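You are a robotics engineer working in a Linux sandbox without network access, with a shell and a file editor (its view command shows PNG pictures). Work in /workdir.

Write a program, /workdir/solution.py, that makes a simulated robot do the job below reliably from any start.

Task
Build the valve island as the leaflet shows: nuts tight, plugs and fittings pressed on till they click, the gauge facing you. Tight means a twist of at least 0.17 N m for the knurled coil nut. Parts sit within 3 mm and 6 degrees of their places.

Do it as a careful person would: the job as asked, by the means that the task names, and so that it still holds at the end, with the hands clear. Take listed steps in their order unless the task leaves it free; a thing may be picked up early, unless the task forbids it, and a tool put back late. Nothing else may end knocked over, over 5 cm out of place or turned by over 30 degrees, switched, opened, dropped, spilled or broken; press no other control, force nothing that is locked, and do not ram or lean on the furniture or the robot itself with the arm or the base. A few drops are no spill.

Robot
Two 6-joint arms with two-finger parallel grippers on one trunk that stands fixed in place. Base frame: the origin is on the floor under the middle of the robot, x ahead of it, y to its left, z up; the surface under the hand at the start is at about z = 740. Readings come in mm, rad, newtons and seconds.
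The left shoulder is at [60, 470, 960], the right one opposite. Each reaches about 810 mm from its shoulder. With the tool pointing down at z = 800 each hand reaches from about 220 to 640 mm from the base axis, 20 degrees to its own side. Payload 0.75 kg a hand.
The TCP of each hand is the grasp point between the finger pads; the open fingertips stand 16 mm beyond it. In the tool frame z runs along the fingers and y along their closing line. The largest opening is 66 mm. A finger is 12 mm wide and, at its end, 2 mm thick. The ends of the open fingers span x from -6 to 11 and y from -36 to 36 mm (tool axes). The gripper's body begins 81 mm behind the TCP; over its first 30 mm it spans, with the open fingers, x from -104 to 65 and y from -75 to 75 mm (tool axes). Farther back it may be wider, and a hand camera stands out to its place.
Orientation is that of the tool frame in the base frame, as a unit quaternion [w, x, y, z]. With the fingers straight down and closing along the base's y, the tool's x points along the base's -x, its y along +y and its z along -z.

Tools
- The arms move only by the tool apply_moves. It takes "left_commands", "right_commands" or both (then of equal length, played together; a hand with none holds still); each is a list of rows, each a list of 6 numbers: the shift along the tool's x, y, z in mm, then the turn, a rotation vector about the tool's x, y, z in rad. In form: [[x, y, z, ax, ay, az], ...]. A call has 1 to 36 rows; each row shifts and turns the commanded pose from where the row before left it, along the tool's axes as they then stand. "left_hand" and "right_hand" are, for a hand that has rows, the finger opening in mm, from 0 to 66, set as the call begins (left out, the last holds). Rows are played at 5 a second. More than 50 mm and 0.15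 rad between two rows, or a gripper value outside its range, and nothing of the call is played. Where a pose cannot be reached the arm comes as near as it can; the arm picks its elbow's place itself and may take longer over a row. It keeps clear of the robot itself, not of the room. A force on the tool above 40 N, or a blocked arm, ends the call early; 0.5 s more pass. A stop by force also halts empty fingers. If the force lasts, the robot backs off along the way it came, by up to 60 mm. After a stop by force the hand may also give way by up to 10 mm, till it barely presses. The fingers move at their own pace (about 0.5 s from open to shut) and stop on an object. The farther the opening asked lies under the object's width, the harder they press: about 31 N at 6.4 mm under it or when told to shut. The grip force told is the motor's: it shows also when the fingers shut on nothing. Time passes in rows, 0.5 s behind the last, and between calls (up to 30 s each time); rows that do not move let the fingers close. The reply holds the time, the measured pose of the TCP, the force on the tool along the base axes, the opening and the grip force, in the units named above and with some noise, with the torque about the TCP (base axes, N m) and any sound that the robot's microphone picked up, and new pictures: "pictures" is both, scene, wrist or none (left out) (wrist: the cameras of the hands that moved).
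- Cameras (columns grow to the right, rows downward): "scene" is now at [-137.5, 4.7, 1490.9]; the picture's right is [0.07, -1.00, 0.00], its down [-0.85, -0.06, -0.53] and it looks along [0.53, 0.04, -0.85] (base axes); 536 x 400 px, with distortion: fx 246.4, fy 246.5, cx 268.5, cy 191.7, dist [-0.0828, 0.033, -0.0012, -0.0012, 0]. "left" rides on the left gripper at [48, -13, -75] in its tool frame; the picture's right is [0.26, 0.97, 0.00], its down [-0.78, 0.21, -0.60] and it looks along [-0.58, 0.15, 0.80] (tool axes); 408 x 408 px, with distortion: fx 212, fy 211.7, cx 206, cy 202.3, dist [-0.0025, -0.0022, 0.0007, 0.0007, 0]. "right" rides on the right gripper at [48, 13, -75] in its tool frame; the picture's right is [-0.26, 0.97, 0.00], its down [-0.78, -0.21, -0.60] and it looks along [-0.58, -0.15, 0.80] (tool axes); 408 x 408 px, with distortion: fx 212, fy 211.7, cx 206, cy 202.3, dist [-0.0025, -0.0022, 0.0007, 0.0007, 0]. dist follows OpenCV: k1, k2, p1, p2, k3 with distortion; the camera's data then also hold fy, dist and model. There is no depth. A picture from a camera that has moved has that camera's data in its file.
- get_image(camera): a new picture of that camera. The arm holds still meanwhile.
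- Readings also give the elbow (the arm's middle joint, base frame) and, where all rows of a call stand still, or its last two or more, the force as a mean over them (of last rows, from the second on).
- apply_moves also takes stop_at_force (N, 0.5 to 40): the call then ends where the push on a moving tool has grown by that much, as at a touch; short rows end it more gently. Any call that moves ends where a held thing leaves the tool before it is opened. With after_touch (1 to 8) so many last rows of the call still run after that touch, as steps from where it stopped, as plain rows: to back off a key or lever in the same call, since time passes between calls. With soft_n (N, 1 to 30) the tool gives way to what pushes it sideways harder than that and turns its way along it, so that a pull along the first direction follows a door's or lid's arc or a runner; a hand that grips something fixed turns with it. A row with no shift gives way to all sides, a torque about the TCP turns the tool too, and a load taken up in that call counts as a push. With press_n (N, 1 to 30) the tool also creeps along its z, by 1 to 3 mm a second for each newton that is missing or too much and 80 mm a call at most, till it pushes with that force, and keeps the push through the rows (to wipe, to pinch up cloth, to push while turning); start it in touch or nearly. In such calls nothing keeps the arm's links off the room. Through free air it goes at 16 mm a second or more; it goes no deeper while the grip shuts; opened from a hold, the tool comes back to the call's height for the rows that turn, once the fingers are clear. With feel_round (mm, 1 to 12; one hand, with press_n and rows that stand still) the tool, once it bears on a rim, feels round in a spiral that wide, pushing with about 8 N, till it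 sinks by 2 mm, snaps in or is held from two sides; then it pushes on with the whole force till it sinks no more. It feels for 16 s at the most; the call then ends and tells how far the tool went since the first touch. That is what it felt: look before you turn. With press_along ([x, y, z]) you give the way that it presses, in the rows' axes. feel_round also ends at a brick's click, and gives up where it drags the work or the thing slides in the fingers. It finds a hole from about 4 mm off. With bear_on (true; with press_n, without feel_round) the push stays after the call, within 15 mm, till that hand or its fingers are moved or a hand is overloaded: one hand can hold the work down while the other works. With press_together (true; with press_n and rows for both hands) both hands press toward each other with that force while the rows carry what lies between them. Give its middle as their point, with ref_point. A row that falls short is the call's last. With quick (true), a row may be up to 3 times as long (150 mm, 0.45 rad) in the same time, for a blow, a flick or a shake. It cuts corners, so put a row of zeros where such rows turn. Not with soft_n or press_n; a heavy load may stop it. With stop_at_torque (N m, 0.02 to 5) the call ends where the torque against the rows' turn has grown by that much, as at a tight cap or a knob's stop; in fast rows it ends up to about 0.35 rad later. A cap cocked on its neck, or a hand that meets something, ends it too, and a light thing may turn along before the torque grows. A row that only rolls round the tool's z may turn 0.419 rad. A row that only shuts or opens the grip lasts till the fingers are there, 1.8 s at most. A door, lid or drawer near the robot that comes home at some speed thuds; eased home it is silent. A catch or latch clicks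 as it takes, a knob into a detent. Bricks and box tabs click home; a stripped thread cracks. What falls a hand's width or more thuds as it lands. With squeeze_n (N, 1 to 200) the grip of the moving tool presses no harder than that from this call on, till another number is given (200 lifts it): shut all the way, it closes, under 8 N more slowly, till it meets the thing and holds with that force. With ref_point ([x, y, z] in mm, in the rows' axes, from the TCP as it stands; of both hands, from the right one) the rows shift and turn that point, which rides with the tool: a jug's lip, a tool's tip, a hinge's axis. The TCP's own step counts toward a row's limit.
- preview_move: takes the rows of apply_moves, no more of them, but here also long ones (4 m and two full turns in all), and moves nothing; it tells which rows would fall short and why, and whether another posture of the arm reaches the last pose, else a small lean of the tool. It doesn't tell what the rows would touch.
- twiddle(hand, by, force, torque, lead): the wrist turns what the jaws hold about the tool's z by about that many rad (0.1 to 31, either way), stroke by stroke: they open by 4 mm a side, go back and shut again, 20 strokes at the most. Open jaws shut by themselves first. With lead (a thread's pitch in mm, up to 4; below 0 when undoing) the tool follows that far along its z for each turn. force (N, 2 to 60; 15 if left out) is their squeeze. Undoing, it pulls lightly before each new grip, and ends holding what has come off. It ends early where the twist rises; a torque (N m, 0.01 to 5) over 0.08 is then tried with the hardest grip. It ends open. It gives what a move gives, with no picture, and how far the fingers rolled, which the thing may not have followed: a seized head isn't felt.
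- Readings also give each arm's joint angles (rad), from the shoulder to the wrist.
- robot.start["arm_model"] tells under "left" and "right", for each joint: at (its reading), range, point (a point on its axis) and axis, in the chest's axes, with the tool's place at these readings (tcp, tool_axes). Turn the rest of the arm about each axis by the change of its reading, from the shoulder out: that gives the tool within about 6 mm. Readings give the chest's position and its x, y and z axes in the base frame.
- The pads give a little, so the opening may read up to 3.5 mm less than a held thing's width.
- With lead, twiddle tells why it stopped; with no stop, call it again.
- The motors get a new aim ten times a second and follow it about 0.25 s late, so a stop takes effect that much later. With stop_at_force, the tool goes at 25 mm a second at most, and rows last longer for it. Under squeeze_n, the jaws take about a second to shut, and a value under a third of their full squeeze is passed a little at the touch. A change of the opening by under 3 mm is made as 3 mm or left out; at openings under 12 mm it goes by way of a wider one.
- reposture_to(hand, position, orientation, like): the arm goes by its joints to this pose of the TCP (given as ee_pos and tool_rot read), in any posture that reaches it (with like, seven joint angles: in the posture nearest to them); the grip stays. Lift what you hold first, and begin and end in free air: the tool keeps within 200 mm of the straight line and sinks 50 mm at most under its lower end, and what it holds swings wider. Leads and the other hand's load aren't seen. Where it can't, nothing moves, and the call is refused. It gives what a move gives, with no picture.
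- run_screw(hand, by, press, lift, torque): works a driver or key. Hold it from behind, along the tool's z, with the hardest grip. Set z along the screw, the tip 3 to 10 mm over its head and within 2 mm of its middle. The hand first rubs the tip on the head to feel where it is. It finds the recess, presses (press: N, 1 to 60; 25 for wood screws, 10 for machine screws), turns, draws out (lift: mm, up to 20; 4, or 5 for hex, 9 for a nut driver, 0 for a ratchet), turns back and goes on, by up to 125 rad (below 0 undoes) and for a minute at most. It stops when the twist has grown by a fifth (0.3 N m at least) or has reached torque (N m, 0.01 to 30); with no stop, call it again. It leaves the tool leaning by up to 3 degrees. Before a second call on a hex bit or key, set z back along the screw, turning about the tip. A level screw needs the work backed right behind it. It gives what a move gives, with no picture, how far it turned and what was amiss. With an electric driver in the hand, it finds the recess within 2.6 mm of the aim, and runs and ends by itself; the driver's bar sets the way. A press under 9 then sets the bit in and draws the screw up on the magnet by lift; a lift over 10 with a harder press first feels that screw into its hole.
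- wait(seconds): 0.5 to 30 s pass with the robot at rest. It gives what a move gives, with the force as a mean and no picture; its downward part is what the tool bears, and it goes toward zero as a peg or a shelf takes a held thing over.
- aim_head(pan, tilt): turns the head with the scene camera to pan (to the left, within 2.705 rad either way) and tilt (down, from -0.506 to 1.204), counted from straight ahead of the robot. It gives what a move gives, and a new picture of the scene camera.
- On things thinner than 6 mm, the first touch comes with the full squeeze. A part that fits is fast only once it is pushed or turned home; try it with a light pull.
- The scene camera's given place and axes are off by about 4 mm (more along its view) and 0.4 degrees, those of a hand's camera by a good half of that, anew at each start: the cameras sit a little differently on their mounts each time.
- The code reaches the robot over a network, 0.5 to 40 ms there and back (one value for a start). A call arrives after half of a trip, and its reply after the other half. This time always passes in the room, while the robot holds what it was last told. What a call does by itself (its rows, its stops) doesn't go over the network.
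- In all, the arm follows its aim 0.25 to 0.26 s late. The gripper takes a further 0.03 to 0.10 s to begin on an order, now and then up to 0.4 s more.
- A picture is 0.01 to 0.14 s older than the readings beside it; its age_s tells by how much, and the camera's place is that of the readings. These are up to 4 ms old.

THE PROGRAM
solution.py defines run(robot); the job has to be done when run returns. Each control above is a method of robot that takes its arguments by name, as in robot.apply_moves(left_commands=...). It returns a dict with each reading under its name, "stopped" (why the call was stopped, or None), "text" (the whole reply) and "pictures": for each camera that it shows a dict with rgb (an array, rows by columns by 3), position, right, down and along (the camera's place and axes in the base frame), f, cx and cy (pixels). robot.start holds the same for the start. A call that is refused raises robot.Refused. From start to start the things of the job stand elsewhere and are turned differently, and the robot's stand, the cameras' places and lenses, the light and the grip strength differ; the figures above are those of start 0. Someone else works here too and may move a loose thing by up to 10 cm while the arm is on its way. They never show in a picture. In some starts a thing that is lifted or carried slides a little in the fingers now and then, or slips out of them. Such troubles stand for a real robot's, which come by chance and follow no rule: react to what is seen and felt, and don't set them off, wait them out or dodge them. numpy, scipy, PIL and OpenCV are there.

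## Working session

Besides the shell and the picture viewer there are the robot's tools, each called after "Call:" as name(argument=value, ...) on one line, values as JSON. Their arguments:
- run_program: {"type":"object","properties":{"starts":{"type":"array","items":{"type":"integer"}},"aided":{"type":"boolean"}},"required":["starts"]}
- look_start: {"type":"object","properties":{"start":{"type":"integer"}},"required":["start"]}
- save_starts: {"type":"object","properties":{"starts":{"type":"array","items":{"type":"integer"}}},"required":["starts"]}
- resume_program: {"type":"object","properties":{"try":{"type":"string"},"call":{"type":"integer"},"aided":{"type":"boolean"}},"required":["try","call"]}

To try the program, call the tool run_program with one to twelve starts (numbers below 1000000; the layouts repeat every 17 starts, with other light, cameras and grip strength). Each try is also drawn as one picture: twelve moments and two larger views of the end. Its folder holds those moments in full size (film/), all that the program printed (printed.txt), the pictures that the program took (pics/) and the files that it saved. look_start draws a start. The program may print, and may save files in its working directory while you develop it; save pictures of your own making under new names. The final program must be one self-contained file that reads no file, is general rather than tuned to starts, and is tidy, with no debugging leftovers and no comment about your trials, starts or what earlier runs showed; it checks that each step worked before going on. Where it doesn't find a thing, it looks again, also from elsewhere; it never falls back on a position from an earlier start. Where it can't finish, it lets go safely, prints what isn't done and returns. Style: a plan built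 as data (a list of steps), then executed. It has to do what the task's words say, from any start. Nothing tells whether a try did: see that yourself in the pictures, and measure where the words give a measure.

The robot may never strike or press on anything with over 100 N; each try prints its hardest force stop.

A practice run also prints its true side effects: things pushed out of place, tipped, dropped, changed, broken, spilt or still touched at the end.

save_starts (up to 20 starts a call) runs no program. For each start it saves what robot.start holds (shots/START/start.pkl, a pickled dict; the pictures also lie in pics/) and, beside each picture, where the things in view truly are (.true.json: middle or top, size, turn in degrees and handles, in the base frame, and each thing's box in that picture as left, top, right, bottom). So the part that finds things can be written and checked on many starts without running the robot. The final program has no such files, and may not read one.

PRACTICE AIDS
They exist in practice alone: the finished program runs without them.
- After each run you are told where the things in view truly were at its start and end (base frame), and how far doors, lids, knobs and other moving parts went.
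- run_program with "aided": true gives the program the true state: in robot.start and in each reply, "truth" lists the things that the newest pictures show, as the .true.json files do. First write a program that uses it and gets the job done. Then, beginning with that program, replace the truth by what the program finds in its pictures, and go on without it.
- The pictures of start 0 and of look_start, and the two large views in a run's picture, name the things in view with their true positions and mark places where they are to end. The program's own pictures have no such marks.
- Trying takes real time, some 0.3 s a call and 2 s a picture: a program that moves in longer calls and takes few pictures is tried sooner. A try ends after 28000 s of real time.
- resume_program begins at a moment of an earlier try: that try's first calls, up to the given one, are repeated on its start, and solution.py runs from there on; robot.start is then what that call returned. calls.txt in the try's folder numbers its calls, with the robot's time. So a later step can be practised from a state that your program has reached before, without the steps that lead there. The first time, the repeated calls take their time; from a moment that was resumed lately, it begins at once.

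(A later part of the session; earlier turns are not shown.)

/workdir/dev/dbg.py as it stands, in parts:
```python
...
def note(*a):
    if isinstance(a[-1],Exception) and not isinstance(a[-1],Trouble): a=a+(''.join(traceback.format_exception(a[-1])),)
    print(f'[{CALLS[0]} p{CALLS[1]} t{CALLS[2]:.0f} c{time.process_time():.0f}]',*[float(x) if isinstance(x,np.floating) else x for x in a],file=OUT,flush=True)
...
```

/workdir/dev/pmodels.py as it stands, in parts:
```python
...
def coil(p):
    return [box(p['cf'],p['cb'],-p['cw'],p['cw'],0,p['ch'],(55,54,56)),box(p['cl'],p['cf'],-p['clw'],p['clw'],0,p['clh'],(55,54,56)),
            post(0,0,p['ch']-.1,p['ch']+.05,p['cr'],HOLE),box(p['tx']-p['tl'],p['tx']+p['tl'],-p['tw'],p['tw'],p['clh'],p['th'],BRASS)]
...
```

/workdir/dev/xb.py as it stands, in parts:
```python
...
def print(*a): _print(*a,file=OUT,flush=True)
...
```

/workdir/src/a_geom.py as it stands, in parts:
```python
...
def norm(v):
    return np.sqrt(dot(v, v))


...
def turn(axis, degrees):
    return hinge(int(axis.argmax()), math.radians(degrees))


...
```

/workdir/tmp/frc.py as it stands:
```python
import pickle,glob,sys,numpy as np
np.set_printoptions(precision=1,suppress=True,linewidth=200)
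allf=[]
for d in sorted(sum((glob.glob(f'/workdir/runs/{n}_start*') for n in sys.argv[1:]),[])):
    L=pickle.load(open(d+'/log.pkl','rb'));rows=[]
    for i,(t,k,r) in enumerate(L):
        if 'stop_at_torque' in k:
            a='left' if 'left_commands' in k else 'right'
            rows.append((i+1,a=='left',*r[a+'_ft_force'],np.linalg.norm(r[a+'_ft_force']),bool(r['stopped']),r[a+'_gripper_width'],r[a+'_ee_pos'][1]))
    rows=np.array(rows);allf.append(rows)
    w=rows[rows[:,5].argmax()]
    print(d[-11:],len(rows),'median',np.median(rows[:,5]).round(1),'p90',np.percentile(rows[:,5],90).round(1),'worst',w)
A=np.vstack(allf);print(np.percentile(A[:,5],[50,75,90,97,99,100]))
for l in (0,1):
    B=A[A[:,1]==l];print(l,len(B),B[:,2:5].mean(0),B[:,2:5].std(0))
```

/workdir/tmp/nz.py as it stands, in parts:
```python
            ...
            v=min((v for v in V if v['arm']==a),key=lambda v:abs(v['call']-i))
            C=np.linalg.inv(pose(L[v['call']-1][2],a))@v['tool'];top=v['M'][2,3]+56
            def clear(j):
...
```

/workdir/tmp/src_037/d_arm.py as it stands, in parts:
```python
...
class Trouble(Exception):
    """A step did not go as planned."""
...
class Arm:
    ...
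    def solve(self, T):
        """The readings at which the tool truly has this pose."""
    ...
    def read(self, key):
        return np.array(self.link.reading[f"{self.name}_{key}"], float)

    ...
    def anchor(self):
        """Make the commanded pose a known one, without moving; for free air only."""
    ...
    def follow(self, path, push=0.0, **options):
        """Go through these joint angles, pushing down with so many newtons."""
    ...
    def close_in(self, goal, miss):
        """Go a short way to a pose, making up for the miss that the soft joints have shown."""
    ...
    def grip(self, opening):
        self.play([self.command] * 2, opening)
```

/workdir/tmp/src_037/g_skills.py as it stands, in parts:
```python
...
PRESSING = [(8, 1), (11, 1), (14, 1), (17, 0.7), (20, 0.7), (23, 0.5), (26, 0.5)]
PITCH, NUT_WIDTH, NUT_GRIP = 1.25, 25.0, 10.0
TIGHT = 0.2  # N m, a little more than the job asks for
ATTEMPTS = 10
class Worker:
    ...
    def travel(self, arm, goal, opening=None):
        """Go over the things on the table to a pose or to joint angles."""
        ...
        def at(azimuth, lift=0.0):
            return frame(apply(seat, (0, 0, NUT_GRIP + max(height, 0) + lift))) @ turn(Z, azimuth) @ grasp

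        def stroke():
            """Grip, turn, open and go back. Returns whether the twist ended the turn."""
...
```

```bash
cd /workdir && sed -i "s/pose(L\[v\['call'\]-1\]\[2\],a)/pose(L[v['call']-2][2],a)/" tmp/nz.py && python tmp/nz.py 037 040
```

```text
start31 r 30  4.0/-0.6/ 2.0  4.4/-0.3/ 2.8  3.2/-1.3/ 2.2  2.6/-2.4/ 2.1  2.5/-2.2/ 3.4  3.6/ 2.5/ 2.6*39  6.2/ 5.4/ 2.3*15
start31 r 25  4.3/-0.8/ 1.0  4.5/-0.4/ 1.1  2.9/-2.5/ 1.0  2.9/-2.2/ 1.0  2.7/-2.6/ 1.2  1.3/-0.5/ 3.7*51  3.9/ 4.1/ 3.6*17
start31 r 23  9.0/ 4.7/ 2.5  3.8/-0.2/ 1.7  4.2/ 0.1/ 1.6  8.6/ 4.3/ 0.9  2.8/-1.5/-0.1  4.8/ 3.7/ 4.4*53  4.1/ 4.6/ 4.2*16
start32 l 30  4.0/12.5/ 3.8  3.3/11.6/ 2.3  3.2/11.5/ 1.9  4.4/12.8/ 1.1  3.3/11.7/ 1.0  2.2/10.9/ 2.0*70  2.4/ 3.0/ 3.1*1
start32 r 23  5.1/ 7.0/ 0.7  4.1/ 6.0/ 3.5  3.4/ 5.5/ 0.6  4.5/ 6.3/-1.3  3.1/ 5.0/-1.1  2.9/ 5.3/ 3.1*26  2.7/ 4.8/ 1.7*25
start32 r 23  6.2/ 7.8/ 6.1  6.2/ 7.6/ 5.2  4.9/ 6.4/ 5.3  5.6/ 6.6/ 5.0  5.1/ 6.8/ 5.1  5.2/ 8.7/ 3.2*40  3.3/ 3.9/ 4.1*4
start33 l 30  7.1/-5.0/ 2.9  6.1/-6.1/ 3.1  3.6/-8.4/ 1.9  3.5/-8.3/ 2.0  2.6/-9.3/ 1.0  3.8/-4.0/ 3.3*49  2.1/ 0.0/ 2.1*17
start33 r 25  9.0/24.2/ 9.0  7.3/23.0/ 8.3  8.4/24.0/ 8.3  8.7/24.1/ 8.4  6.8/22.3/ 7.8  7.9/11.8/ 3.4*41  3.6/ 5.5/ 3.9*18
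start33 r 23  5.0/16.9/ 1.3  3.1/15.0/-0.0  8.2/20.1/ 0.2  3.4/15.7/-0.1  3.0/15.1/-0.9  2.1/ 3.3/ 4.4*18  4.8/ 6.0/ 3.9*19
start34 l 31  4.7/-9.3/ 2.3  7.1/-6.9/ 3.0  5.3/-8.4/ 2.4  6.3/-7.8/ 2.7  3.2/-10.4/ 2.5  3.0/ 1.0/ 2.0*16  2.3/ 0.5/ 2.7*17
start34 r 26  6.0/-2.4/ 1.4  5.9/-2.5/ 2.1  7.8/-0.4/ 0.6  4.3/-3.9/ 0.2  4.5/-3.5/ 0.8  4.2/ 2.6/ 2.6*19  3.2/ 1.0/ 3.0*19
start34 r 23  5.8/-0.3/ 6.3  6.5/-0.5/ 5.1  5.6/-1.3/ 5.3  5.8/-1.0/ 4.8  5.0/-1.8/ 3.8  4.3/-0.9/ 3.6*66  3.8/ 1.7/ 3.6*27
start35 r 31  4.6/-10.8/ 1.6  3.2/-12.8/ 1.1  3.5/-12.3/ 0.9  3.7/-12.2/ 0.8  2.7/-13.4/-0.8  1.0/-11.3/ 3.2*58  2.8/-0.6/ 2.3*19
start35 r 24  3.4/-12.3/ 2.9  2.7/-12.6/ 4.0  4.9/-10.6/ 4.0  4.8/-11.0/ 2.4  2.5/-13.2/ 2.6  3.0/-10.7/ 3.3*75  3.0/ 2.7/ 3.3*3
start35 r 23  7.1/-6.2/ 5.3  5.9/-7.2/ 5.4  6.0/-7.2/ 5.5  5.4/-7.6/ 3.5  4.2/-8.9/ 4.6  4.8/ 1.3/ 4.3*28  4.7/ 4.5/ 4.3*2
start36 r 30  4.7/13.0/ 5.7  4.0/11.8/ 5.4  5.0/12.9/ 5.0  5.8/14.1/ 4.5  5.9/14.1/ 4.6  3.2/10.5/ 2.5*63  2.0/ 6.4/ 1.6*26
start36 r 24  4.7/12.5/ 4.6  5.0/13.0/ 3.0  6.6/14.5/ 3.2  5.3/13.2/ 3.3  3.9/11.9/ 3.4  3.7/11.7/ 2.3*84  4.0/ 5.4/ 2.7*17
start36 r 23  4.6/10.3/ 4.8  4.7/10.9/ 4.5  4.9/10.5/ 4.3  4.4/10.3/ 4.2  4.0/ 9.8/ 3.6  3.9/ 5.5/ 4.1*16  4.0/ 5.0/ 3.5*12
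start37 l 31  5.6/-1.2/ 5.1  5.9/-0.8/ 6.3  6.5/-0.6/ 4.4  5.5/-1.4/ 4.8  4.5/-2.2/ 3.9  4.5/ 1.1/ 2.0*35  4.3/ 0.0/ 2.4*46
start37 r 24  9.8/11.2/ 3.8  2.5/ 4.3/ 2.6  4.8/ 6.8/ 2.2  2.6/ 4.5/ 2.0  3.5/ 5.3/ 1.1  8.8/11.0/ 4.4*67  4.1/ 4.3/ 3.4*2
start37 r 23  4.9/ 6.5/ 4.7  5.4/ 6.9/ 4.2  5.1/ 6.4/ 3.5  2.8/ 4.1/ 3.2  3.3/ 5.0/ 1.9  3.2/ 5.8/ 4.0*48  4.3/ 5.0/ 3.8*15
start38 l 31  3.8/-6.6/ 4.0  4.5/-6.0/ 4.4  4.6/-5.9/ 4.3  4.5/-5.9/ 4.2  4.6/-5.9/ 3.9  4.1/ 2.4/ 2.0*16  4.3/ 2.7/ 2.2*17
start38 r 22  4.6/11.9/ 3.1  5.1/12.4/ 3.1  4.5/11.5/ 2.7  4.8/11.7/ 2.4  3.9/11.3/ 1.8  1.9/ 7.4/ 3.1*42  3.2/ 4.8/ 2.9*17
start38 r 23  4.3/ 9.7/ 4.5  4.6/ 9.6/ 3.5  3.4/ 8.3/ 3.7  3.6/ 8.6/ 2.9  2.8/ 7.8/ 2.2  2.3/ 6.4/ 3.8*40  3.6/ 4.5/ 3.8*8
start39 r 31  7.2/ 1.7/ 6.9  4.3/-0.7/ 6.2  7.4/ 2.2/ 6.5  5.3/ 0.5/ 5.8  4.1/-0.6/ 5.6  6.0/ 4.4/ 1.9*19  2.5/ 1.5/ 1.7*19
start39 r 25  4.5/-0.6/ 4.8  5.2/ 0.5/ 3.9  5.9/ 0.9/ 5.1  3.7/-0.9/ 3.7  4.5/-0.2/ 3.1  3.4/ 1.1/ 2.2*31  3.4/ 3.2/ 2.4*1
start39 r 23  5.6/ 1.5/ 5.8  6.2/ 1.9/ 4.8  4.6/ 0.4/ 4.3  4.6/ 0.3/ 4.5  3.8/-0.2/ 2.7  3.0/ 2.2/ 3.2*19  3.1/ 2.6/ 2.9*16
start40 l 30  3.0/-5.3/ 3.3  3.5/-5.0/ 3.1  3.8/-5.2/ 3.0  3.1/-5.9/ 2.6  2.9/-5.9/ 1.8  2.1/-6.6/ 3.8*74  2.5/ 1.1/ 3.5*17
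start40 r 25  7.5/20.5/ 7.0  7.7/20.8/ 6.6  7.2/20.8/ 6.2  6.5/20.0/ 6.8  6.3/19.9/ 5.3  6.1/13.4/ 2.9*35  3.9/ 4.4/ 3.5*2
start40 r 23  4.3/14.6/ 8.0  7.2/17.8/ 7.6  6.5/17.1/ 8.1  5.7/16.5/ 7.6  5.6/16.1/ 6.4  5.9/13.2/ 4.6*49  4.3/ 6.4/ 4.3*14
start41 l 31  5.1/10.0/ 5.8  4.7/ 9.5/ 5.1  5.5/10.0/ 4.9  4.2/ 8.7/ 3.9  4.1/ 8.4/ 4.8  7.8/ 6.3/ 2.0*32  1.6/ 1.9/ 3.3*2
start41 r 22  7.1/-0.7/ 4.7  6.6/-1.4/ 6.0  7.3/-1.0/ 5.7  6.6/-1.4/ 4.1  6.5/-1.5/ 5.0  6.0/ 5.1/ 2.2*40  2.5/ 2.1/ 2.4*45
start41 r 23  5.0/-1.1/ 5.0  5.1/-1.3/ 4.4  5.1/-0.9/ 3.9  4.4/-1.8/ 4.1  4.4/-1.6/ 3.2  3.7/ 3.4/ 3.7*17  3.7/ 3.9/ 3.2*15
start42 l 30  7.7/ 0.2/ 6.9  6.3/-1.2/ 6.9  6.0/-1.2/ 5.2  5.7/-1.8/ 5.3  6.0/-1.6/ 4.1  5.1/-2.2/ 1.6*74  4.4/ 4.2/ 4.2*2
start42 r 25  5.8/ 6.8/ 5.4  5.6/ 6.7/ 4.0  4.6/ 5.4/ 4.1  5.4/ 6.4/ 4.1  4.6/ 6.1/ 2.9  2.6/ 3.2/ 2.0*20  2.5/ 2.7/ 1.8*20
start42 r 23  7.4/ 8.0/ 6.7  6.3/ 6.8/ 6.3  6.2/ 6.8/ 6.4  6.2/ 6.4/ 5.7  5.8/ 6.1/ 5.2  5.1/ 5.6/ 3.6*39  3.9/ 4.0/ 2.9*3
start50 l 30  3.2/-8.3/ 2.0  7.0/-4.4/ 2.7  4.1/-7.7/ 1.7  9.4/-2.0/ 2.1  2.3/-8.9/ 0.6  5.0/ 0.5/ 1.9*31  1.9/-2.1/ 1.3*31
start50 r 25  7.3/22.9/ 7.7  7.6/22.8/ 6.3  6.1/21.9/ 6.6  6.4/22.3/ 5.4  5.3/21.3/ 6.4  4.2/ 7.3/ 3.4*35  3.1/ 7.4/ 3.8*45
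start50 r 23  5.0/17.3/ 5.0  4.4/16.8/ 4.1  4.7/17.1/ 4.0  3.7/16.4/ 3.0  3.6/16.4/ 3.2  3.5/ 3.7/ 4.8*18  4.8/ 5.6/ 3.9*21
start51 l 31  4.1/-10.9/ 1.2  4.9/-10.4/ 2.0  4.1/-11.2/ 1.4  4.5/-10.4/ 1.0  3.5/-11.2/ 1.1  2.8/ 0.3/ 2.9*18  2.8/ 0.6/ 1.9*19
start51 r 25  6.1/-2.3/ 3.8  5.5/-2.7/ 3.3  4.7/-3.9/ 3.2  4.8/-3.7/ 2.8  4.2/-4.2/ 2.2  4.1/-1.3/ 2.4*44  2.6/ 0.7/ 2.9*19
start51 r 22  6.0/-0.7/ 6.3  6.1/-0.9/ 5.8  5.8/-1.7/ 5.0  5.8/-2.0/ 5.0  5.7/-1.9/ 5.0  5.8/-1.8/ 3.9*99  3.8/ 1.8/ 4.2*25
```

```bash
cd /workdir && cp -r src tmp/src_039 && grep -n "def tighten" -A58 src/g_skills.py && grep -n "def carry_out" -A22 src/g_skills.py && grep -n "def close_in" -A14 src/d_arm.py
```

```text
495:    def tighten(self, step):
496-        """Turn a nut down stroke by stroke, till it sits on its coil and twice meets the twist asked for."""
497-        if step.name not in self.bench.fitted:
498-            self.fit(step)
499-        seat, opening = self.seat(step), NUT_WIDTH + PLAYS[0]
500-        height = (inv(seat) @ self.bench.pose @ self.bench.fitted[step.name][0])[2, 3]
501-        with self.bench.without(step.name):
502-            terrain = Terrain(self.bench.heights())
503-        arm, grasp, azimuths = terrain.stroke(self.arms, frame(apply(seat, (0, 0, NUT_GRIP))), NUT_WIDTH)
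504-        sink = PITCH * np.ptp(azimuths) / 360
505-        note("tighten", arm.name, azimuths[[0, -1]], slant(grasp))
506-
507-        def at(azimuth, lift=0.0):
508-            return frame(apply(seat, (0, 0, NUT_GRIP + max(height, 0) + lift))) @ turn(Z, azimuth) @ grasp
509-
510-        def stroke():
511-            """Grip, turn, open and go back. Returns whether the twist ended the turn."""
512-            if norm(miss := arm.miss(at(azimuths[0]))) > 3.2:
513-                arm.close_in(at(azimuths[0]), miss / 2)
514-            note("   at", arm.miss(at(azimuths[0])))
515-            arm.grip(0)
516-            if not NUT_WIDTH - 6 < arm.opening < NUT_WIDTH + 1:
517-                arm.grip(opening)
518-                raise Trouble(f"the fingers have missed the {step.name}")
519-            free = arm.follow([arm.solve(at(a)) for a in azimuths[1:]], stop_at_torque=TIGHT)
520-            reached = azimuths[np.argmin([gap(arm.pose, at(a))[1] for a in azimuths])]
521-            note("   stroke", round(height, 2), free, reached, arm.opening)
522-            if not free:
523-                arm.grip(opening)
524-                arm.anchor()
525-            arm.follow([arm.aim] * 2 + [arm.solve(at(a)) for a in azimuths[::-1] if a >= reached], opening=opening)
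526-            return not free
527-
528-        self.travel(arm, at(azimuths[0], 25), opening)
529-        height = self.nut_height(step, height)
530-        arm.go(at(azimuths[0]), 5)
531-        firm = idle = 0
532-        while firm < 2:
533-            before, count = height, 0
534-            while count < 5 and firm < 2:
535-                firm, count = firm + 1 if stroke() else 0, count + 1
536-                height -= sink * (not firm)
537-            height = self.nut_height(step, max(height, 0))
538-            idle = idle + 1 if before - height < 0.3 * count * sink else 0
539-            if idle > 1 and firm < 2:
540-                raise Trouble(f"the {step.name} does not get tight")
541-        if height > 1.2:
542-            raise Trouble(f"the {step.name} binds before it is down")
543-        self.bench.build_in(step.name, step.kind, inv(self.bench.pose) @ seat)
544-        self.rise(25)
545-
546-    def recover(self, step):
547-        """After a mishap: get the hand free and empty. Returns whether the part turns out to be home."""
548-        arm, thing, seat = self.arm, self.load, self.seat(step)
549-        if arm is None:
550-            return False
551-        at_seat = thing and norm(self.over(seat)[:2]) < 12 and self.over(seat)[2] < KINDS[thing.kind].mouth + 35
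552-        if self.holding:
553-            if at_seat:
568:    def carry_out(self, step):
569-        """Do a step, and after each mishap do it again."""
570-        self.link.sounds.clear()
571-        self.bench.tried.clear()
572-        for _ in range(ATTEMPTS):
573-            note("STEP", step.action, step.name, _)
574-            try:
575-                return getattr(self, step.action)(step)
576-            except MISHAPS as trouble:
577-                note("TROUBLE", trouble)
578-                last = trouble
579-            for _ in range(3):
580-                with contextlib.suppress(*MISHAPS):
581-                    if self.recover(step) and step.action == "fit":
582-                        return None
583-                    break
584-        raise Trouble(f"{step.action} {step.name}: {last}")
585-
586-    def retire(self):
587-        """Leave whatever is still held on what lies under it, and take the hands clear."""
588-        with contextlib.suppress(*MISHAPS):
589-            if self.load:
590-                depth = apply(self.arm.pose @ self.held, corners_of(self.load.kind))[:, 2].min() - TABLE
253:    def close_in(self, goal, miss):
254-        """Go a short way to a pose, making up for the miss that the soft joints have shown."""
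255-        trim = np.zeros(3)
256-        for _ in range(2):
257-            trim -= 0.7 * miss * (1, 1, 0.5)
258-            self.go(frame(trim) @ goal, 5)
259-            miss = self.miss(goal)
260-            note("  miss", miss)
261-            if norm(miss) < 2 or miss[2] > 6:
262-                break
263-
264-    def relax(self):
265-        """Stop pushing, and stay."""
266-        self.aim, self.bearing = self.joints, np.zeros(6)
267-        self.follow([self.aim] * 2)
```

```bash
cd /workdir && python - <<'EOF'
p='src/g_skills.py';s=open(p).read()
old=s[s.index('        def stroke():'):s.index('        self.travel(arm, at(azimuths[0], 25), opening)')]
new='''        def stroke():
            """Grip, turn, open and go back, well over the coil. Returns whether the twist ended the turn."""
            nonlocal sag
            miss = arm.miss(at(azimuths[0]))
            note("   arrived", miss, round(sag, 1))
            sag = np.clip(sag - 0.5 * miss[2], -3, 4)
            if norm(miss) > 3.2:
                arm.close_in(at(azimuths[0]), miss / 2)
            note("   at", arm.miss(at(azimuths[0])))
            arm.grip(0)
            if not NUT_WIDTH - 6 < arm.opening < NUT_WIDTH + 1:
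                arm.grip(opening)
                raise Trouble(f"the fingers have missed the {step.name}")
            free = arm.follow([arm.solve(at(a, sag)) for a in azimuths[1:]], stop_at_torque=TIGHT)
            reached = azimuths[np.argmin([gap(arm.pose, at(a))[1] for a in azimuths])]
            note("   stroke", round(height, 2), free, azimuths[0] - reached, arm.opening, arm.miss(at(reached)))
            if not free:
                arm.grip(opening)
                arm.anchor()
            back = [at(a, sag + 3) for a in azimuths[::-1] if a >= reached] + [at(azimuths[0], sag)]
            arm.follow([arm.aim] * 2 + [arm.solve(tool) for tool in back], opening=opening)
            return not free

'''
s=s.replace(old,new)
s=s.replace("        sink = PITCH * np.ptp(azimuths) / 360\n","        sink, sag = PITCH * np.ptp(azimuths) / 360, 0.0\n")
s=s.replace("PITCH, NUT_WIDTH, NUT_GRIP = 1.25, 25.0, 10.0","PITCH, NUT_WIDTH, NUT_GRIP = 1.25, 25.0, 11.0")
s=s.replace('''                note("TROUBLE", trouble)
                last = trouble
''','''                note("TROUBLE", trouble)
                print(f"Mishap with the {step.name}: {trouble}.")
''')
s=s.replace('''raise Trouble(f"{step.action} {step.name}: {last}")''','''raise Trouble(f"the {step.name} has failed {ATTEMPTS} times")''')
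open(p,'w').write(s)
EOF
diff -r tmp/src_039 src; python dev/build.py
```

```text
diff -r tmp/src_039/g_skills.py src/g_skills.py
15c15
< PITCH, NUT_WIDTH, NUT_GRIP = 1.25, 25.0, 10.0
---
> PITCH, NUT_WIDTH, NUT_GRIP = 1.25, 25.0, 11.0
504c504
<         sink = PITCH * np.ptp(azimuths) / 360
---
>         sink, sag = PITCH * np.ptp(azimuths) / 360, 0.0
511,512c511,516
<             """Grip, turn, open and go back. Returns whether the twist ended the turn."""
<             if norm(miss := arm.miss(at(azimuths[0]))) > 3.2:
---
>             """Grip, turn, open and go back, well over the coil. Returns whether the twist ended the turn."""
>             nonlocal sag
>             miss = arm.miss(at(azimuths[0]))
>             note("   arrived", miss, round(sag, 1))
>             sag = np.clip(sag - 0.5 * miss[2], -3, 4)
>             if norm(miss) > 3.2:
519c523
<             free = arm.follow([arm.solve(at(a)) for a in azimuths[1:]], stop_at_torque=TIGHT)
---
>             free = arm.follow([arm.solve(at(a, sag)) for a in azimuths[1:]], stop_at_torque=TIGHT)
521c525
<             note("   stroke", round(height, 2), free, reached, arm.opening)
---
>             note("   stroke", round(height, 2), free, azimuths[0] - reached, arm.opening, arm.miss(at(reached)))
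525c529,530
<             arm.follow([arm.aim] * 2 + [arm.solve(at(a)) for a in azimuths[::-1] if a >= reached], opening=opening)
---
>             back = [at(a, sag + 3) for a in azimuths[::-1] if a >= reached] + [at(azimuths[0], sag)]
>             arm.follow([arm.aim] * 2 + [arm.solve(tool) for tool in back], opening=opening)
578c583
<                 last = trouble
---
>                 print(f"Mishap with the {step.name}: {trouble}.")
584c589
<         raise Trouble(f"{step.action} {step.name}: {last}")
---
>         raise Trouble(f"the {step.name} has failed {ATTEMPTS} times")
```

Call:
run_program(starts=[50,51,32,33,35,31], aided=true)

```text
start 50: the program ran to its end; ended at 1998 s after 1072 calls; force stops 0; side effects: none; picture: runs/044_start50/film.png
truly, at the start (base frame, mm): blue valve middle [418.0, 32.0, 753.0], turned -106.0 degrees; solenoid coil middle [572.0, 284.0, 755.0], turned -88.0 degrees; green valve middle [358.0, 162.0, 753.0], turned -107.0 degrees; solenoid coil middle [617.0, 208.0, 755.0], turned -107.0 degrees; red valve middle [499.0, 144.0, 753.0], turned -98.0 degrees; solenoid coil middle [592.0, 113.0, 755.0], turned -96.0 degrees; knurled coil nut middle [405.0, -194.0, 748.0], turned 72.0 degrees; coil plug middle [498.0, -260.0, 754.0], turned -90.0 degrees; knurled coil nut middle [408.0, -246.0, 748.0], turned 123.0 degrees; coil plug middle [525.0, -315.0, 754.0], turned -112.0 degrees; knurled coil nut middle [382.0, -330.0, 748.0], turned 98.0 degrees; coil plug middle [521.0, -373.0, 754.0], turned -78.0 degrees; bronze silencer middle [592.0, -264.0, 770.0], turned -66.0 degrees; bronze silencer middle [621.0, -328.0, 770.0], turned -66.0 degrees; stem elbow middle [646.0, -248.0,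 765.0], turned -66.0 degrees; pressure gauge middle [672.0, -306.0, 778.0], turned -66.0 degrees
truly, at the end (base frame, mm): blue valve middle [577.0, 3.0, 781.0], turned -90.0 degrees; solenoid coil middle [576.0, -53.0, 809.0], turned -90.0 degrees; green valve middle [577.0, -52.0, 781.0], turned -90.0 degrees; solenoid coil middle [576.0, -107.0, 809.0], turned -90.0 degrees; red valve middle [577.0, -107.0, 781.0], turned -90.0 degrees; solenoid coil middle [575.0, 3.0, 809.0], turned -90.0 degrees; knurled coil nut middle [591.0, -52.0, 832.0], turned -7.0 degrees; coil plug middle [553.0, 3.0, 819.0], turned -90.0 degrees; knurled coil nut middle [591.0, 3.0, 832.0], turned 44.0 degrees; coil plug middle [553.0, -53.0, 819.0], turned -90.0 degrees; knurled coil nut middle [591.0, -107.0, 832.0], turned -149.0 degrees; coil plug middle [553.0, -107.0, 819.0], turned -91.0 degrees; bronze silencer middle [599.0, 53.0, 791.0], turned 141.0 degrees; bronze silencer middle [555.0, 53.0, 791.0], turned -1.0 degrees; stem elbow middle [551.0, -164.0, 786.0], turned -89.0 degrees; pressure gauge middle [603.0, -157.0, 800.0], turned -90.0 degrees
Mishap with the green coil: the left arm was stopped in row 6 (left hand): the held thing left the tool; the commanded pose is now the measured one.
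The valve island is built.

start 51: the program ran to its end; ended at 1866 s after 1015 calls; force stops 0; side effects: none; picture: runs/044_start51/film.png
truly, at the start (base frame, mm): blue valve middle [379.0, 102.0, 753.0], turned -88.0 degrees; solenoid coil middle [624.0, 258.0, 755.0], turned -58.0 degrees; green valve middle [394.0, 237.0, 753.0], turned -106.0 degrees; solenoid coil middle [471.0, 71.0, 755.0], turned -78.0 degrees; red valve middle [377.0, 147.0, 753.0], turned -90.0 degrees; solenoid coil middle [585.0, 139.0, 755.0], turned -113.0 degrees; knurled coil nut middle [397.0, -220.0, 748.0], turned 121.0 degrees; coil plug middle [464.0, -199.0, 754.0], turned -125.0 degrees; knurled coil nut middle [477.0, -314.0, 748.0], turned 72.0 degrees; coil plug middle [527.0, -311.0, 754.0], turned -113.0 degrees; knurled coil nut middle [445.0, -249.0, 748.0], turned 88.0 degrees; coil plug middle [499.0, -247.0, 754.0], turned -75.0 degrees; bronze silencer middle [605.0, -250.0, 770.0], turned -68.0 degrees; bronze silencer middle [631.0, -315.0, 770.0], turned -68.0 degrees; stem elbow middle [660.0, -235.0, 765.0], turned -68.0 degrees; pressure gauge middle [683.0, -294.0, 778.0], turned -68.0 degrees
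truly, at the end (base frame, mm): blue valve middle [577.0, 3.0, 781.0], turned -90.0 degrees; solenoid coil middle [575.0, -107.0, 809.0], turned -90.0 degrees; green valve middle [577.0, -52.0, 781.0], turned -90.0 degrees; solenoid coil middle [576.0, 2.0, 809.0], turned -90.0 degrees; red valve middle [577.0, -108.0, 781.0], turned -90.0 degrees; solenoid coil middle [576.0, -52.0, 809.0], turned -90.0 degrees; knurled coil nut middle [591.0, -108.0, 832.0], turned 23.0 degrees; coil plug middle [553.0, 2.0, 819.0], turned -91.0 degrees; knurled coil nut middle [591.0, -52.0, 832.0], turned -178.0 degrees; coil plug middle [553.0, -52.0, 819.0], turned -90.0 degrees; knurled coil nut middle [591.0, 3.0, 832.0], turned 18.0 degrees; coil plug middle [553.0, -107.0, 819.0], turned -91.0 degrees; bronze silencer middle [599.0, 52.0, 791.0], turned 130.0 degrees; bronze silencer middle [555.0, 52.0, 791.0], turned 0.0 degrees; stem elbow middle [551.0, -164.0, 786.0], turned -90.0 degrees; pressure gauge middle [603.0, -157.0, 800.0], turned -90.0 degrees
The valve island is built.

start 32: the program ran to its end; ended at 1933 s after 1038 calls; force stops 0; side effects: none; picture: runs/044_start32/film.png
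truly, at the start (base frame, mm): blue valve middle [408.0, 20.0, 753.0], turned -76.0 degrees; solenoid coil middle [614.0, 264.0, 755.0], turned -120.0 degrees; green valve middle [486.0, 283.0, 753.0], turned -108.0 degrees; solenoid coil middle [495.0, 91.0, 755.0], turned -116.0 degrees; red valve middle [456.0, 166.0, 753.0], turned -104.0 degrees; solenoid coil middle [580.0, 123.0, 755.0], turned -113.0 degrees; knurled coil nut middle [447.0, -230.0, 748.0], turned 79.0 degrees; coil plug middle [489.0, -140.0, 754.0], turned -83.0 degrees; knurled coil nut middle [367.0, -200.0, 748.0], turned 119.0 degrees; coil plug middle [479.0, -285.0, 754.0], turned -123.0 degrees; knurled coil nut middle [346.0, -276.0, 748.0], turned 92.0 degrees; coil plug middle [496.0, -340.0, 754.0], turned -121.0 degrees; bronze silencer middle [600.0, -278.0, 770.0], turned -93.0 degrees; bronze silencer middle [596.0, -348.0, 770.0], turned -93.0 degrees; stem elbow middle [655.0, -287.0, 765.0], turned -93.0 degrees; pressure gauge middle [652.0, -351.0, 778.0], turned -93.0 degrees
truly, at the end (base frame, mm): blue valve middle [577.0, 3.0, 781.0], turned -90.0 degrees; solenoid coil middle [575.0, -108.0, 809.0], turned -89.0 degrees; green valve middle [577.0, -52.0, 781.0], turned -91.0 degrees; solenoid coil middle [575.0, 3.0, 809.0], turned -90.0 degrees; red valve middle [577.0, -107.0, 781.0], turned -90.0 degrees; solenoid coil middle [576.0, -52.0, 809.0], turned -90.0 degrees; knurled coil nut middle [591.0, 2.0, 832.0], turned -177.0 degrees; coil plug middle [553.0, -108.0, 819.0], turned -90.0 degrees; knurled coil nut middle [591.0, -53.0, 832.0], turned 35.0 degrees; coil plug middle [553.0, 3.0, 819.0], turned -89.0 degrees; knurled coil nut middle [591.0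, -108.0, 832.0], turned -169.0 degrees; coil plug middle [553.0, -52.0, 819.0], turned -91.0 degrees; bronze silencer middle [555.0, 52.0, 791.0], turned -40.0 degrees; bronze silencer middle [599.0, 52.0, 791.0], turned -105.0 degrees; stem elbow middle [551.0, -164.0, 786.0], turned -89.0 degrees; pressure gauge middle [603.0, -157.0, 800.0], turned -90.0 degrees
Mishap with the blue plug: the plug is not where it was.
The valve island is built.

start 33: the program ran to its end; ended at 1897 s after 1011 calls; force stops 0; side effects: none; picture: runs/044_start33/film.png
truly, at the start (base frame, mm): blue valve middle [418.0, 32.0, 753.0], turned -106.0 degrees; solenoid coil middle [572.0, 283.0, 755.0], turned -88.0 degrees; green valve middle [358.0, 162.0, 753.0], turned -107.0 degrees; solenoid coil middle [617.0, 207.0, 755.0], turned -107.0 degrees; red valve middle [499.0, 143.0, 753.0], turned -98.0 degrees; solenoid coil middle [592.0, 113.0, 755.0], turned -97.0 degrees; knurled coil nut middle [405.0, -194.0, 748.0], turned 72.0 degrees; coil plug middle [498.0, -260.0, 754.0], turned -90.0 degrees; knurled coil nut middle [408.0, -246.0, 748.0], turned 123.0 degrees; coil plug middle [525.0, -315.0, 754.0], turned -112.0 degrees; knurled coil nut middle [382.0, -330.0, 748.0], turned 98.0 degrees; coil plug middle [521.0, -373.0, 754.0], turned -78.0 degrees; bronze silencer middle [592.0, -265.0, 770.0], turned -66.0 degrees; bronze silencer middle [621.0, -329.0, 770.0], turned -66.0 degrees; stem elbow middle [646.0, -248.0, 765.0], turned -66.0 degrees; pressure gauge middle [672.0, -306.0, 778.0], turned -66.0 degrees
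truly, at the end (base frame, mm): blue valve middle [577.0, 2.0, 781.0], turned -89.0 degrees; solenoid coil middle [575.0, -52.0, 809.0], turned -91.0 degrees; green valve middle [577.0, -53.0, 781.0], turned -90.0 degrees; solenoid coil middle [576.0, -108.0, 809.0], turned -90.0 degrees; red valve middle [577.0, -107.0, 781.0], turned -90.0 degrees; solenoid coil middle [576.0, 3.0, 809.0], turned -90.0 degrees; knurled coil nut middle [591.0, 3.0, 832.0], turned 5.0 degrees; coil plug middle [553.0, 3.0, 819.0], turned -91.0 degrees; knurled coil nut middle [591.0, -53.0, 832.0], turned 41.0 degrees; coil plug middle [553.0, -52.0, 819.0], turned -90.0 degrees; knurled coil nut middle [591.0, -107.0, 832.0], turned -149.0 degrees; coil plug middle [553.0, -108.0, 819.0], turned -91.0 degrees; bronze silencer middle [599.0, 52.0, 791.0], turned 136.0 degrees; bronze silencer middle [555.0, 52.0, 791.0], turned -2.0 degrees; stem elbow middle [551.0, -164.0, 786.0], turned -90.0 degrees; pressure gauge middle [603.0, -157.0, 800.0], turned -90.0 degrees
The valve island is built.

start 35: the program ran to its end; ended at 2014 s after 1070 calls; force stops 0; side effects: none; picture: runs/044_start35/film.png
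truly, at the start (base frame, mm): blue valve middle [479.0, 92.0, 753.0], turned -80.0 degrees; solenoid coil middle [474.0, 220.0, 755.0], turned -80.0 degrees; green valve middle [445.0, 284.0, 753.0], turned -108.0 degrees; solenoid coil middle [658.0, 199.0, 755.0], turned -123.0 degrees; red valve middle [363.0, 74.0, 753.0], turned -112.0 degrees; solenoid coil middle [565.0, 182.0, 755.0], turned -72.0 degrees; knurled coil nut middle [472.0, -158.0, 748.0], turned 124.0 degrees; coil plug middle [407.0, -117.0, 754.0], turned -52.0 degrees; knurled coil nut middle [432.0, -252.0, 748.0], turned 54.0 degrees; coil plug middle [483.0, -305.0, 754.0], turned -85.0 degrees; knurled coil nut middle [407.0, -354.0, 748.0], turned 116.0 degrees; coil plug middle [517.0, -249.0, 754.0], turned -80.0 degrees; bronze silencer middle [599.0, -267.0, 770.0], turned -69.0 degrees; bronze silencer middle [624.0, -332.0, 770.0], turned -69.0 degrees; stem elbow middle [654.0, -253.0, 765.0], turned -69.0 degrees; pressure gauge middle [676.0, -313.0, 778.0], turned -69.0 degrees
truly, at the end (base frame, mm): blue valve middle [577.0, 2.0, 781.0], turned -90.0 degrees; solenoid coil middle [576.0, -52.0, 809.0], turned -90.0 degrees; green valve middle [577.0, -53.0, 781.0], turned -90.0 degrees; solenoid coil middle [576.0, -108.0, 809.0], turned -90.0 degrees; red valve middle [577.0, -108.0, 781.0], turned -90.0 degrees; solenoid coil middle [575.0, 3.0, 809.0], turned -90.0 degrees; knurled coil nut middle [591.0, 2.0, 832.0], turned -156.0 degrees; coil plug middle [553.0, -52.0, 819.0], turned -90.0 degrees; knurled coil nut middle [591.0, -53.0, 832.0], turned -30.0 degrees; coil plug middle [553.0, -107.0, 819.0], turned -91.0 degrees; knurled coil nut middle [591.0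, -107.0, 832.0], turned 34.0 degrees; coil plug middle [553.0, 3.0, 819.0], turned -90.0 degrees; bronze silencer middle [599.0, 52.0, 791.0], turned -102.0 degrees; bronze silencer middle [555.0, 53.0, 791.0], turned 1.0 degrees; stem elbow middle [551.0, -164.0, 786.0], turned -90.0 degrees; pressure gauge middle [603.0, -158.0, 800.0], turned -90.0 degrees
Mishap with the blue valve: the blue valve is not where it was.
Mishap with the red nut: the right arm was stopped in row 7 (right hand): the held thing left the tool; the commanded pose is now the measured one.
The valve island is built.

start 31: the program ran to its end; ended at 2090 s after 1186 calls; force stops 0; side effects: none; picture: runs/044_start31/film.png
truly, at the start (base frame, mm): blue valve middle [418.0, 67.0, 753.0], turned -52.0 degrees; solenoid coil middle [587.0, 266.0, 755.0], turned -87.0 degrees; green valve middle [367.0, 199.0, 753.0], turned -87.0 degrees; solenoid coil middle [628.0, 196.0, 755.0], turned -103.0 degrees; red valve middle [486.0, 139.0, 753.0], turned -99.0 degrees; solenoid coil middle [626.0, 115.0, 755.0], turned -111.0 degrees; knurled coil nut middle [356.0, -133.0, 748.0], turned 94.0 degrees; coil plug middle [492.0, -216.0, 754.0], turned -95.0 degrees; knurled coil nut middle [475.0, -261.0, 748.0], turned 93.0 degrees; coil plug middle [465.0, -319.0, 754.0], turned -90.0 degrees; knurled coil nut middle [398.0, -270.0, 748.0], turned 108.0 degrees; coil plug middle [524.0, -298.0, 754.0], turned -74.0 degrees; bronze silencer middle [604.0, -240.0, 770.0], turned -82.0 degrees; bronze silencer middle [614.0, -309.0, 770.0], turned -82.0 degrees; stem elbow middle [660.0, -239.0, 765.0], turned -82.0 degrees; pressure gauge middle [669.0, -302.0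, 778.0], turned -82.0 degrees
truly, at the end (base frame, mm): blue valve middle [577.0, 3.0, 781.0], turned -90.0 degrees; solenoid coil middle [575.0, 3.0, 809.0], turned -91.0 degrees; green valve middle [577.0, -53.0, 781.0], turned -90.0 degrees; solenoid coil middle [576.0, -107.0, 809.0], turned -90.0 degrees; red valve middle [577.0, -107.0, 781.0], turned -90.0 degrees; solenoid coil middle [576.0, -52.0, 809.0], turned -90.0 degrees; knurled coil nut middle [591.0, 3.0, 832.0], turned -5.0 degrees; coil plug middle [553.0, 3.0, 819.0], turned -90.0 degrees; knurled coil nut middle [591.0, -52.0, 832.0], turned 12.0 degrees; coil plug middle [553.0, -52.0, 819.0], turned -90.0 degrees; knurled coil nut middle [591.0, -108.0, 832.0], turned 0.0 degrees; coil plug middle [553.0, -107.0, 819.0], turned -91.0 degrees; bronze silencer middle [599.0, 52.0, 791.0], turned 160.0 degrees; bronze silencer middle [555.0, 52.0, 791.0], turned -10.0 degrees; stem elbow middle [551.0, -164.0, 786.0], turned -90.0 degrees; pressure gauge middle [603.0, -157.0, 800.0], turned -90.0 degrees
Mishap with the red coil: the right arm was stopped in row 8 (right hand): the held thing left the tool; the commanded pose is now the measured one.
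Mishap with the red nut: the right arm was stopped in row 16 (right hand): the held thing left the tool; the commanded pose is now the measured one.
The valve island is built.
```

```bash
cd /workdir && cat > tmp/st.py <<'EOF'
import glob,re,sys,numpy as np
np.set_printoptions(precision=1,suppress=True,linewidth=220)
for n in sys.argv[1:]:
    arr=[];at=[];end=[];pat=[]
    for d in sorted(glob.glob(f'/workdir/runs/{n}_start*')):
        p=''
        for l in open(d+'/out.txt'):
            v=lambda: np.array(re.findall(r'\[([^\]]*)\]',l)[-1].split(),float)
            if '   arrived' in l: arr.append(v())
            elif '    at [' in l: at.append(v())
            elif '   stroke' in l:
                w=l.split('stroke')[1].split()
                p+='.' if w[1]=='True' else f'*{w[2]}'
                if '[' in l.split('stroke')[1]: end.append(v())
            elif 'STEP tighten' in l: p+='|'
        print(d[-7:],re.sub(r'\.+',lambda m:f' {len(m.group())}',p))
    for name,a in(('arrived',arr),('at',at),('end',end)):
        if a: a=np.array(a);print(n,name,len(a),'z pct',np.percentile(a[:,2],[0,1,10,50,90,99,100]),'xy p50/99',np.percentile(np.hypot(a[:,0],a[:,1]),[50,99]))
EOF
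python tmp/st.py 044 037 | grep -v "^start3[4-9].*|.*|.*|.*xx"; python tmp/frc.py 044 | tail -3; for s in 35 31; do grep -B7 "TROUBLE the right arm" runs/044_start$s/out.txt | cut -c1-150 | tail -9; done
```

```text
start31 | 29*38 10*0 10| 23*30 166666666666667 1*0 10*7 1666666666666671| 21*15 1384615384615387*15 1384615384615387
start32 | 28*68 139999999999999*30 14| 21*23 107692307692308*23 107692307692308| 20*76 192307692307692*7 1692307692307693
start33 | 29*22 1799999999999997*0 10| 23*38 1333333333333336*53 166666666666667| 20*92 13076923076923*23 107692307692308
start35 | 29*53 1199999999999996*22 1799999999999997| 23*38 1333333333333336 1*15 1333333333333329*15 1333333333333329| 21|*15 1384615384615387*15 1384615384615387
start50 | 29*30 14*30 14| 23*53 166666666666667*23 10| 21*23 107692307692308*23 107692307692308
start51 | 29*53 1199999999999996*53 1199999999999996| 23*23 10*53 166666666666667| 21*30 1769230769230774*0 10
044 arrived 474 z pct [-6.  -4.4 -2.  -0.4  0.9  1.9  2.3] xy p50/99 [2.2 7.7]
044 at 474 z pct [-6.3 -3.5 -1.6 -0.3  1.1  2.7  6.6] xy p50/99 [1.7 3.5]
044 end 473 z pct [-7.2 -4.3 -2.4 -0.3  1.3  2.6  7.6] xy p50/99 [1.5 3.9]
start31 | 28*40 10*62 18| 23*32 133333333333333*70 166666666666667| 21*32 115384615384615*70 161538461538461
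start32 | 28*-78 10*-2 10| 21*66 192307692307692*66 192307692307692| 21*47 153846153846154*78 13076923076923
start33 | 28*-47 1599999999999994*-17 12| 23*47 1666666666666664*70 166666666666667| 21*70 161538461538461*62 192307692307692
start34 | 29*-17 12*-17 12| 24*70 166666666666667*70 166666666666667| 21*16 1769230769230774*55 1230769230769226
start35 | 29*17 1200000000000003*62 18| 16| 6*9 1333333333333329*86 10| 21*55 1230769230769226*86 10
start36 | 28*9 1600000000000009*47 16| 22*1 16666666666666572*70 166666666666667| 21*66 161538461538461*66 161538461538461
start37 | 29*-40 10*-47 1599999999999994| 22*17 10*86 10| 21*39 184615384615385*70 161538461538461
start38 | 29*-17 12*-17 12| 20*43 184615384615385*74 161538461538461| 21*47 153846153846154*78 13076923076923
start39 | 29*55 12*55 12| 23*51 133333333333333*82 10| 21*70 161538461538461*70 161538461538461
start40 | 28*-78 10*-17 12| 23*47 1666666666666664*86 10| 21*32 115384615384615*70 161538461538461
start41 | 29*-32 14*-2 10| 20*51 153846153846154*43 184615384615385| 21*70 161538461538461*70 161538461538461
start42 | 28*-78 10*-2 10| 23*63 10*63 10| 21*47 153846153846154*86 10
037 at 933 z pct [-9.3 -3.4 -2.1 -0.8  0.8  2.9  5.2] xy p50/99 [1.4 3.9]
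[12.7 14.6 16.5 18.5 20.1 21.9]
0 320 [-7.5 -8.9  0. ] [2.6 3.  1.4]
1 154 [-11.4   6.2   1. ] [4.2 2.9 1.6]
[805 p102 t1594 c69]    stroke 0.6 True 100.0 22.0 [ 1.7  -0.67 -2.7 ]
[806 p102 t1598 c69]    arrived [ 0.6  -3.29 -0.3 ] 4.0
[807 p102 t1599 c69]   miss [ 0.36 -3.26 -5.62]
[808 p102 t1600 c69]   miss [1.36 5.95 4.59]
[808 p102 t1600 c69]    at [1.36 5.95 4.59]
[810 p102 t1605 c69]   >> apply_moves stopped in row 7 (right hand): the held thing left the tool; the commanded pose is now the measured one ['stoppe
[810 p102 t1605 c69]   trouble raised: the right arm was stopped in row 7 (right hand): the held thing left the tool; the commanded pose is now the me
[810 p102 t1605 c69] TROUBLE the right arm was stopped in row 7 (right hand): the held thing left the tool; the commanded pose is now the measured one
--
[774 p93 t1388 c64] STEP fit red nut 0
[774 p93 t1388 c64] take nut right 2.0 [ 402.14 -269.48  739.58] [0. 0. 8.] True
[778 p94 t1394 c65]   match nut 1.0 (array([ 401.94, -269.86,  739.4 ]), -50, 0)
[782 p95 t1398 c65]   miss [ 0.16 -0.29  0.7 ]
[783 p95 t1400 c65]   shut 22.8 33.3
[786 p95 t1406 c65]   >> apply_moves stopped in row 16 (right hand): the held thing left the tool; the commanded pose is now the measured one ['stoppe
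[786 p95 t1406 c65]   trouble raised: the right arm was stopped in row 16 (right hand): the held thing left the tool; the commanded pose is now the me
[786 p95 t1406 c65] TROUBLE the right arm was stopped in row 16 (right hand): the held thing left the tool; the commanded pose is now the measured one
```

```bash
cd /workdir && for s in 31 35; do grep -B7 -A14 "stroke [-0-9.]* False 38\|stroke [-0-9.]* False 30" runs/044_start$s/out.txt | grep -v ">>\|register\|settle" | cut -c1-120 | sed -n '20,38p'; echo; done; python - <<'EOF'
import glob,re,numpy as np
np.set_printoptions(precision=1,suppress=True,linewidth=220)
for n in ('037','044'):
    rows=[];ms=[];arr=None
    for d in sorted(glob.glob(f'/workdir/runs/{n}_start*')):
        on=False
        for l in open(d+'/out.txt'):
            v=lambda: np.array(re.findall(r'\[([^\]]*)\]',l)[-1].split(),float)
            if '=====' in l: on='tighten' in l;ms=[]
            if not on: continue
            if '   arrived' in l: arr=v()
            elif '  miss [' in l: ms.append(v())
            elif '    at [' in l:
                if ms: rows.append((arr,ms))
                ms=[]
    fin=np.array([np.linalg.norm(m[-1]) for a,m in rows])
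    print(n,len(rows),'close_ins; final miss pct',np.percentile(fin,[50,90,100]),'two goes',sum(len(m)>1 for a,m in rows))
    if n=='044':
        for a,m in sorted(rows,key=lambda r:-np.linalg.norm(r[1][-1]))[:8]: print(a,m)
        A=np.array([a for a,m in rows]);print('arrivals', np.abs(A).mean(0))
EOF
```

```text
[745 p91 t1344 c63]   miss [0.99 0.06 1.14]
[745 p91 t1344 c63]    at [0.99 0.06 1.14]
[747 p91 t1349 c63]    stroke 0.5 True 92.0 22.8 [ 0.39 -0.27  1.53]
[748 p91 t1354 c63]    arrived [-0.06 -5.14  0.46] 0.2
[749 p91 t1355 c63]   miss [-0.83 -0.62  1.56]
[749 p91 t1355 c63]    at [-0.83 -0.62  1.56]
[751 p91 t1359 c63]    stroke 0.18 False 30.66666666666667 22.0 [-1.54 -1.92  1.87]
[754 p91 t1363 c63]    arrived [-0.39 -1.96 -4.76] -0.1
[755 p91 t1364 c63]   miss [ 0.88 -1.21 -1.57]
[756 p91 t1365 c63]   miss [0.14 1.09 0.24]
[756 p91 t1365 c63]    at [0.14 1.09 0.24]
[758 p91 t1370 c63]    stroke 0.18 True 92.0 23.0 [-0.03  0.06  0.86]
[761 p92 t1375 c64]   inspect green nut 0.95 75 [-0.35 -0.45  0.17  0.94 -0.1  -0.  ]
[761 p92 t1375 c64]    arrived [-0.43 -1.82 -2.26] 2.3
[761 p92 t1375 c64]    at [-0.43 -1.82 -2.26]
[763 p92 t1377 c64]    stroke 0.17 False 0.0 22.2 [-0.55 -1.76 -2.28]
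[766 p92 t1380 c64]    arrived [-1.88 -1.48 -0.87] 3.4
[766 p92 t1380 c64]    at [-1.88 -1.48 -0.87]


037 320 close_ins; final miss pct [1.9 3.8 9.7] two goes 270
044 149 close_ins; final miss pct [1.8 3.5 7.6] two goes 105
[ 0.6 -3.3 -0.3] [array([ 0.4, -3.3, -5.6]), array([1.4, 6. , 4.6])]
[-0.1 -3.6  1. ] [array([ 1.7, -2.3,  0.6]), array([0.2, 3.7, 6.6])]
[-0.7  2.5 -3. ] [array([-1.8,  2.3, -9.2]), array([-2.3,  2. , -6.3])]
[-1.1  3.1  1.6] [array([-3.1,  2.6, -5.7]), array([2.4, 2.9, 5.7])]
[ 0.1  2.3 -3.1] [array([ 0.7,  2.8, -4. ]), array([-2.1,  1.9, -4.8])]
[-4.3 -0.1 -0.7] [array([-2.5, -1.3, -1.6]), array([ 1. ,  3.1, -4.1])]
[ 0.3 -3.6 -1.2] [array([ 1.1, -1.9, -1.1]), array([0.9, 1.9, 4.7])]
[ 0.1  3.8 -3.6] [array([-0.9,  3. , -6.1]), array([-1.5,  2. , -3.8])]
arrivals [2.2 2.5 1.5]
```

```bash
cd /workdir && cat dev/torq.py | head -50; grep -i -n "probe\|limit" runs/038_start41/out.txt | cut -c1-200 | head -30; cat runs/038_start41/printed.txt | head -30
```

```text
# ---- torque probe (development only)
def _probe(self,step):
    global TIGHT
    def yaw():
        self.link.picture(self.arm.name);seat=self.seat(step)[:3,3]
        t=min((t for t in self.link.reading['truth'] if 'nut' in t['name']),key=lambda t:norm(t['centre']-seat))
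        return {k:v for k,v in t.items() if k not in ('box','size','handles')}
    for TIGHT in (0.2,0.17,0.2,0.25,0.3,0.4,0.5,0.7):
        try: self.tighten(step)
        except Trouble as e: print('trouble',e)
        print(TIGHT,yaw(),self.link.sounds)
    raise Trouble('dev stop')
Worker.carry_out=_probe
0.2 {'name': 'knurled coil nut', 'centre': [591.0, 2.0, 832.0], 'yaw': 149.0, 'tilt': 0, 'foot_top_z': [824.0, 840.0]} []
0.17 {'name': 'knurled coil nut', 'centre': [591.0, 2.0, 832.0], 'yaw': 148.0, 'tilt': 0, 'foot_top_z': [824.0, 840.0]} []
0.2 {'name': 'knurled coil nut', 'centre': [591.0, 2.0, 832.0], 'yaw': 147.0, 'tilt': 0, 'foot_top_z': [824.0, 840.0]} []
0.25 {'name': 'knurled coil nut', 'centre': [591.0, 2.0, 832.0], 'yaw': 146.0, 'tilt': 0, 'foot_top_z': [824.0, 840.0]} []
0.3 {'name': 'knurled coil nut', 'centre': [591.0, 2.0, 832.0], 'yaw': 146.0, 'tilt': 0, 'foot_top_z': [824.0, 840.0]} []
trouble the blue nut does not get tight
0.4 {'name': 'knurled coil nut', 'centre': [591.0, 2.0, 832.0], 'yaw': 141.0, 'tilt': 0, 'foot_top_z': [824.0, 840.0]} []
trouble the blue nut does not get tight
0.5 {'name': 'knurled coil nut', 'centre': [591.0, 2.0, 832.0], 'yaw': 138.0, 'tilt': 0, 'foot_top_z': [824.0, 840.0]} []
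trouble the blue nut does not get tight
0.7 {'name': 'knurled coil nut', 'centre': [591.0, 2.0, 832.0], 'yaw': 125.0, 'tilt': 0, 'foot_top_z': [824.0, 840.0]} []
Stopped dev stop
```

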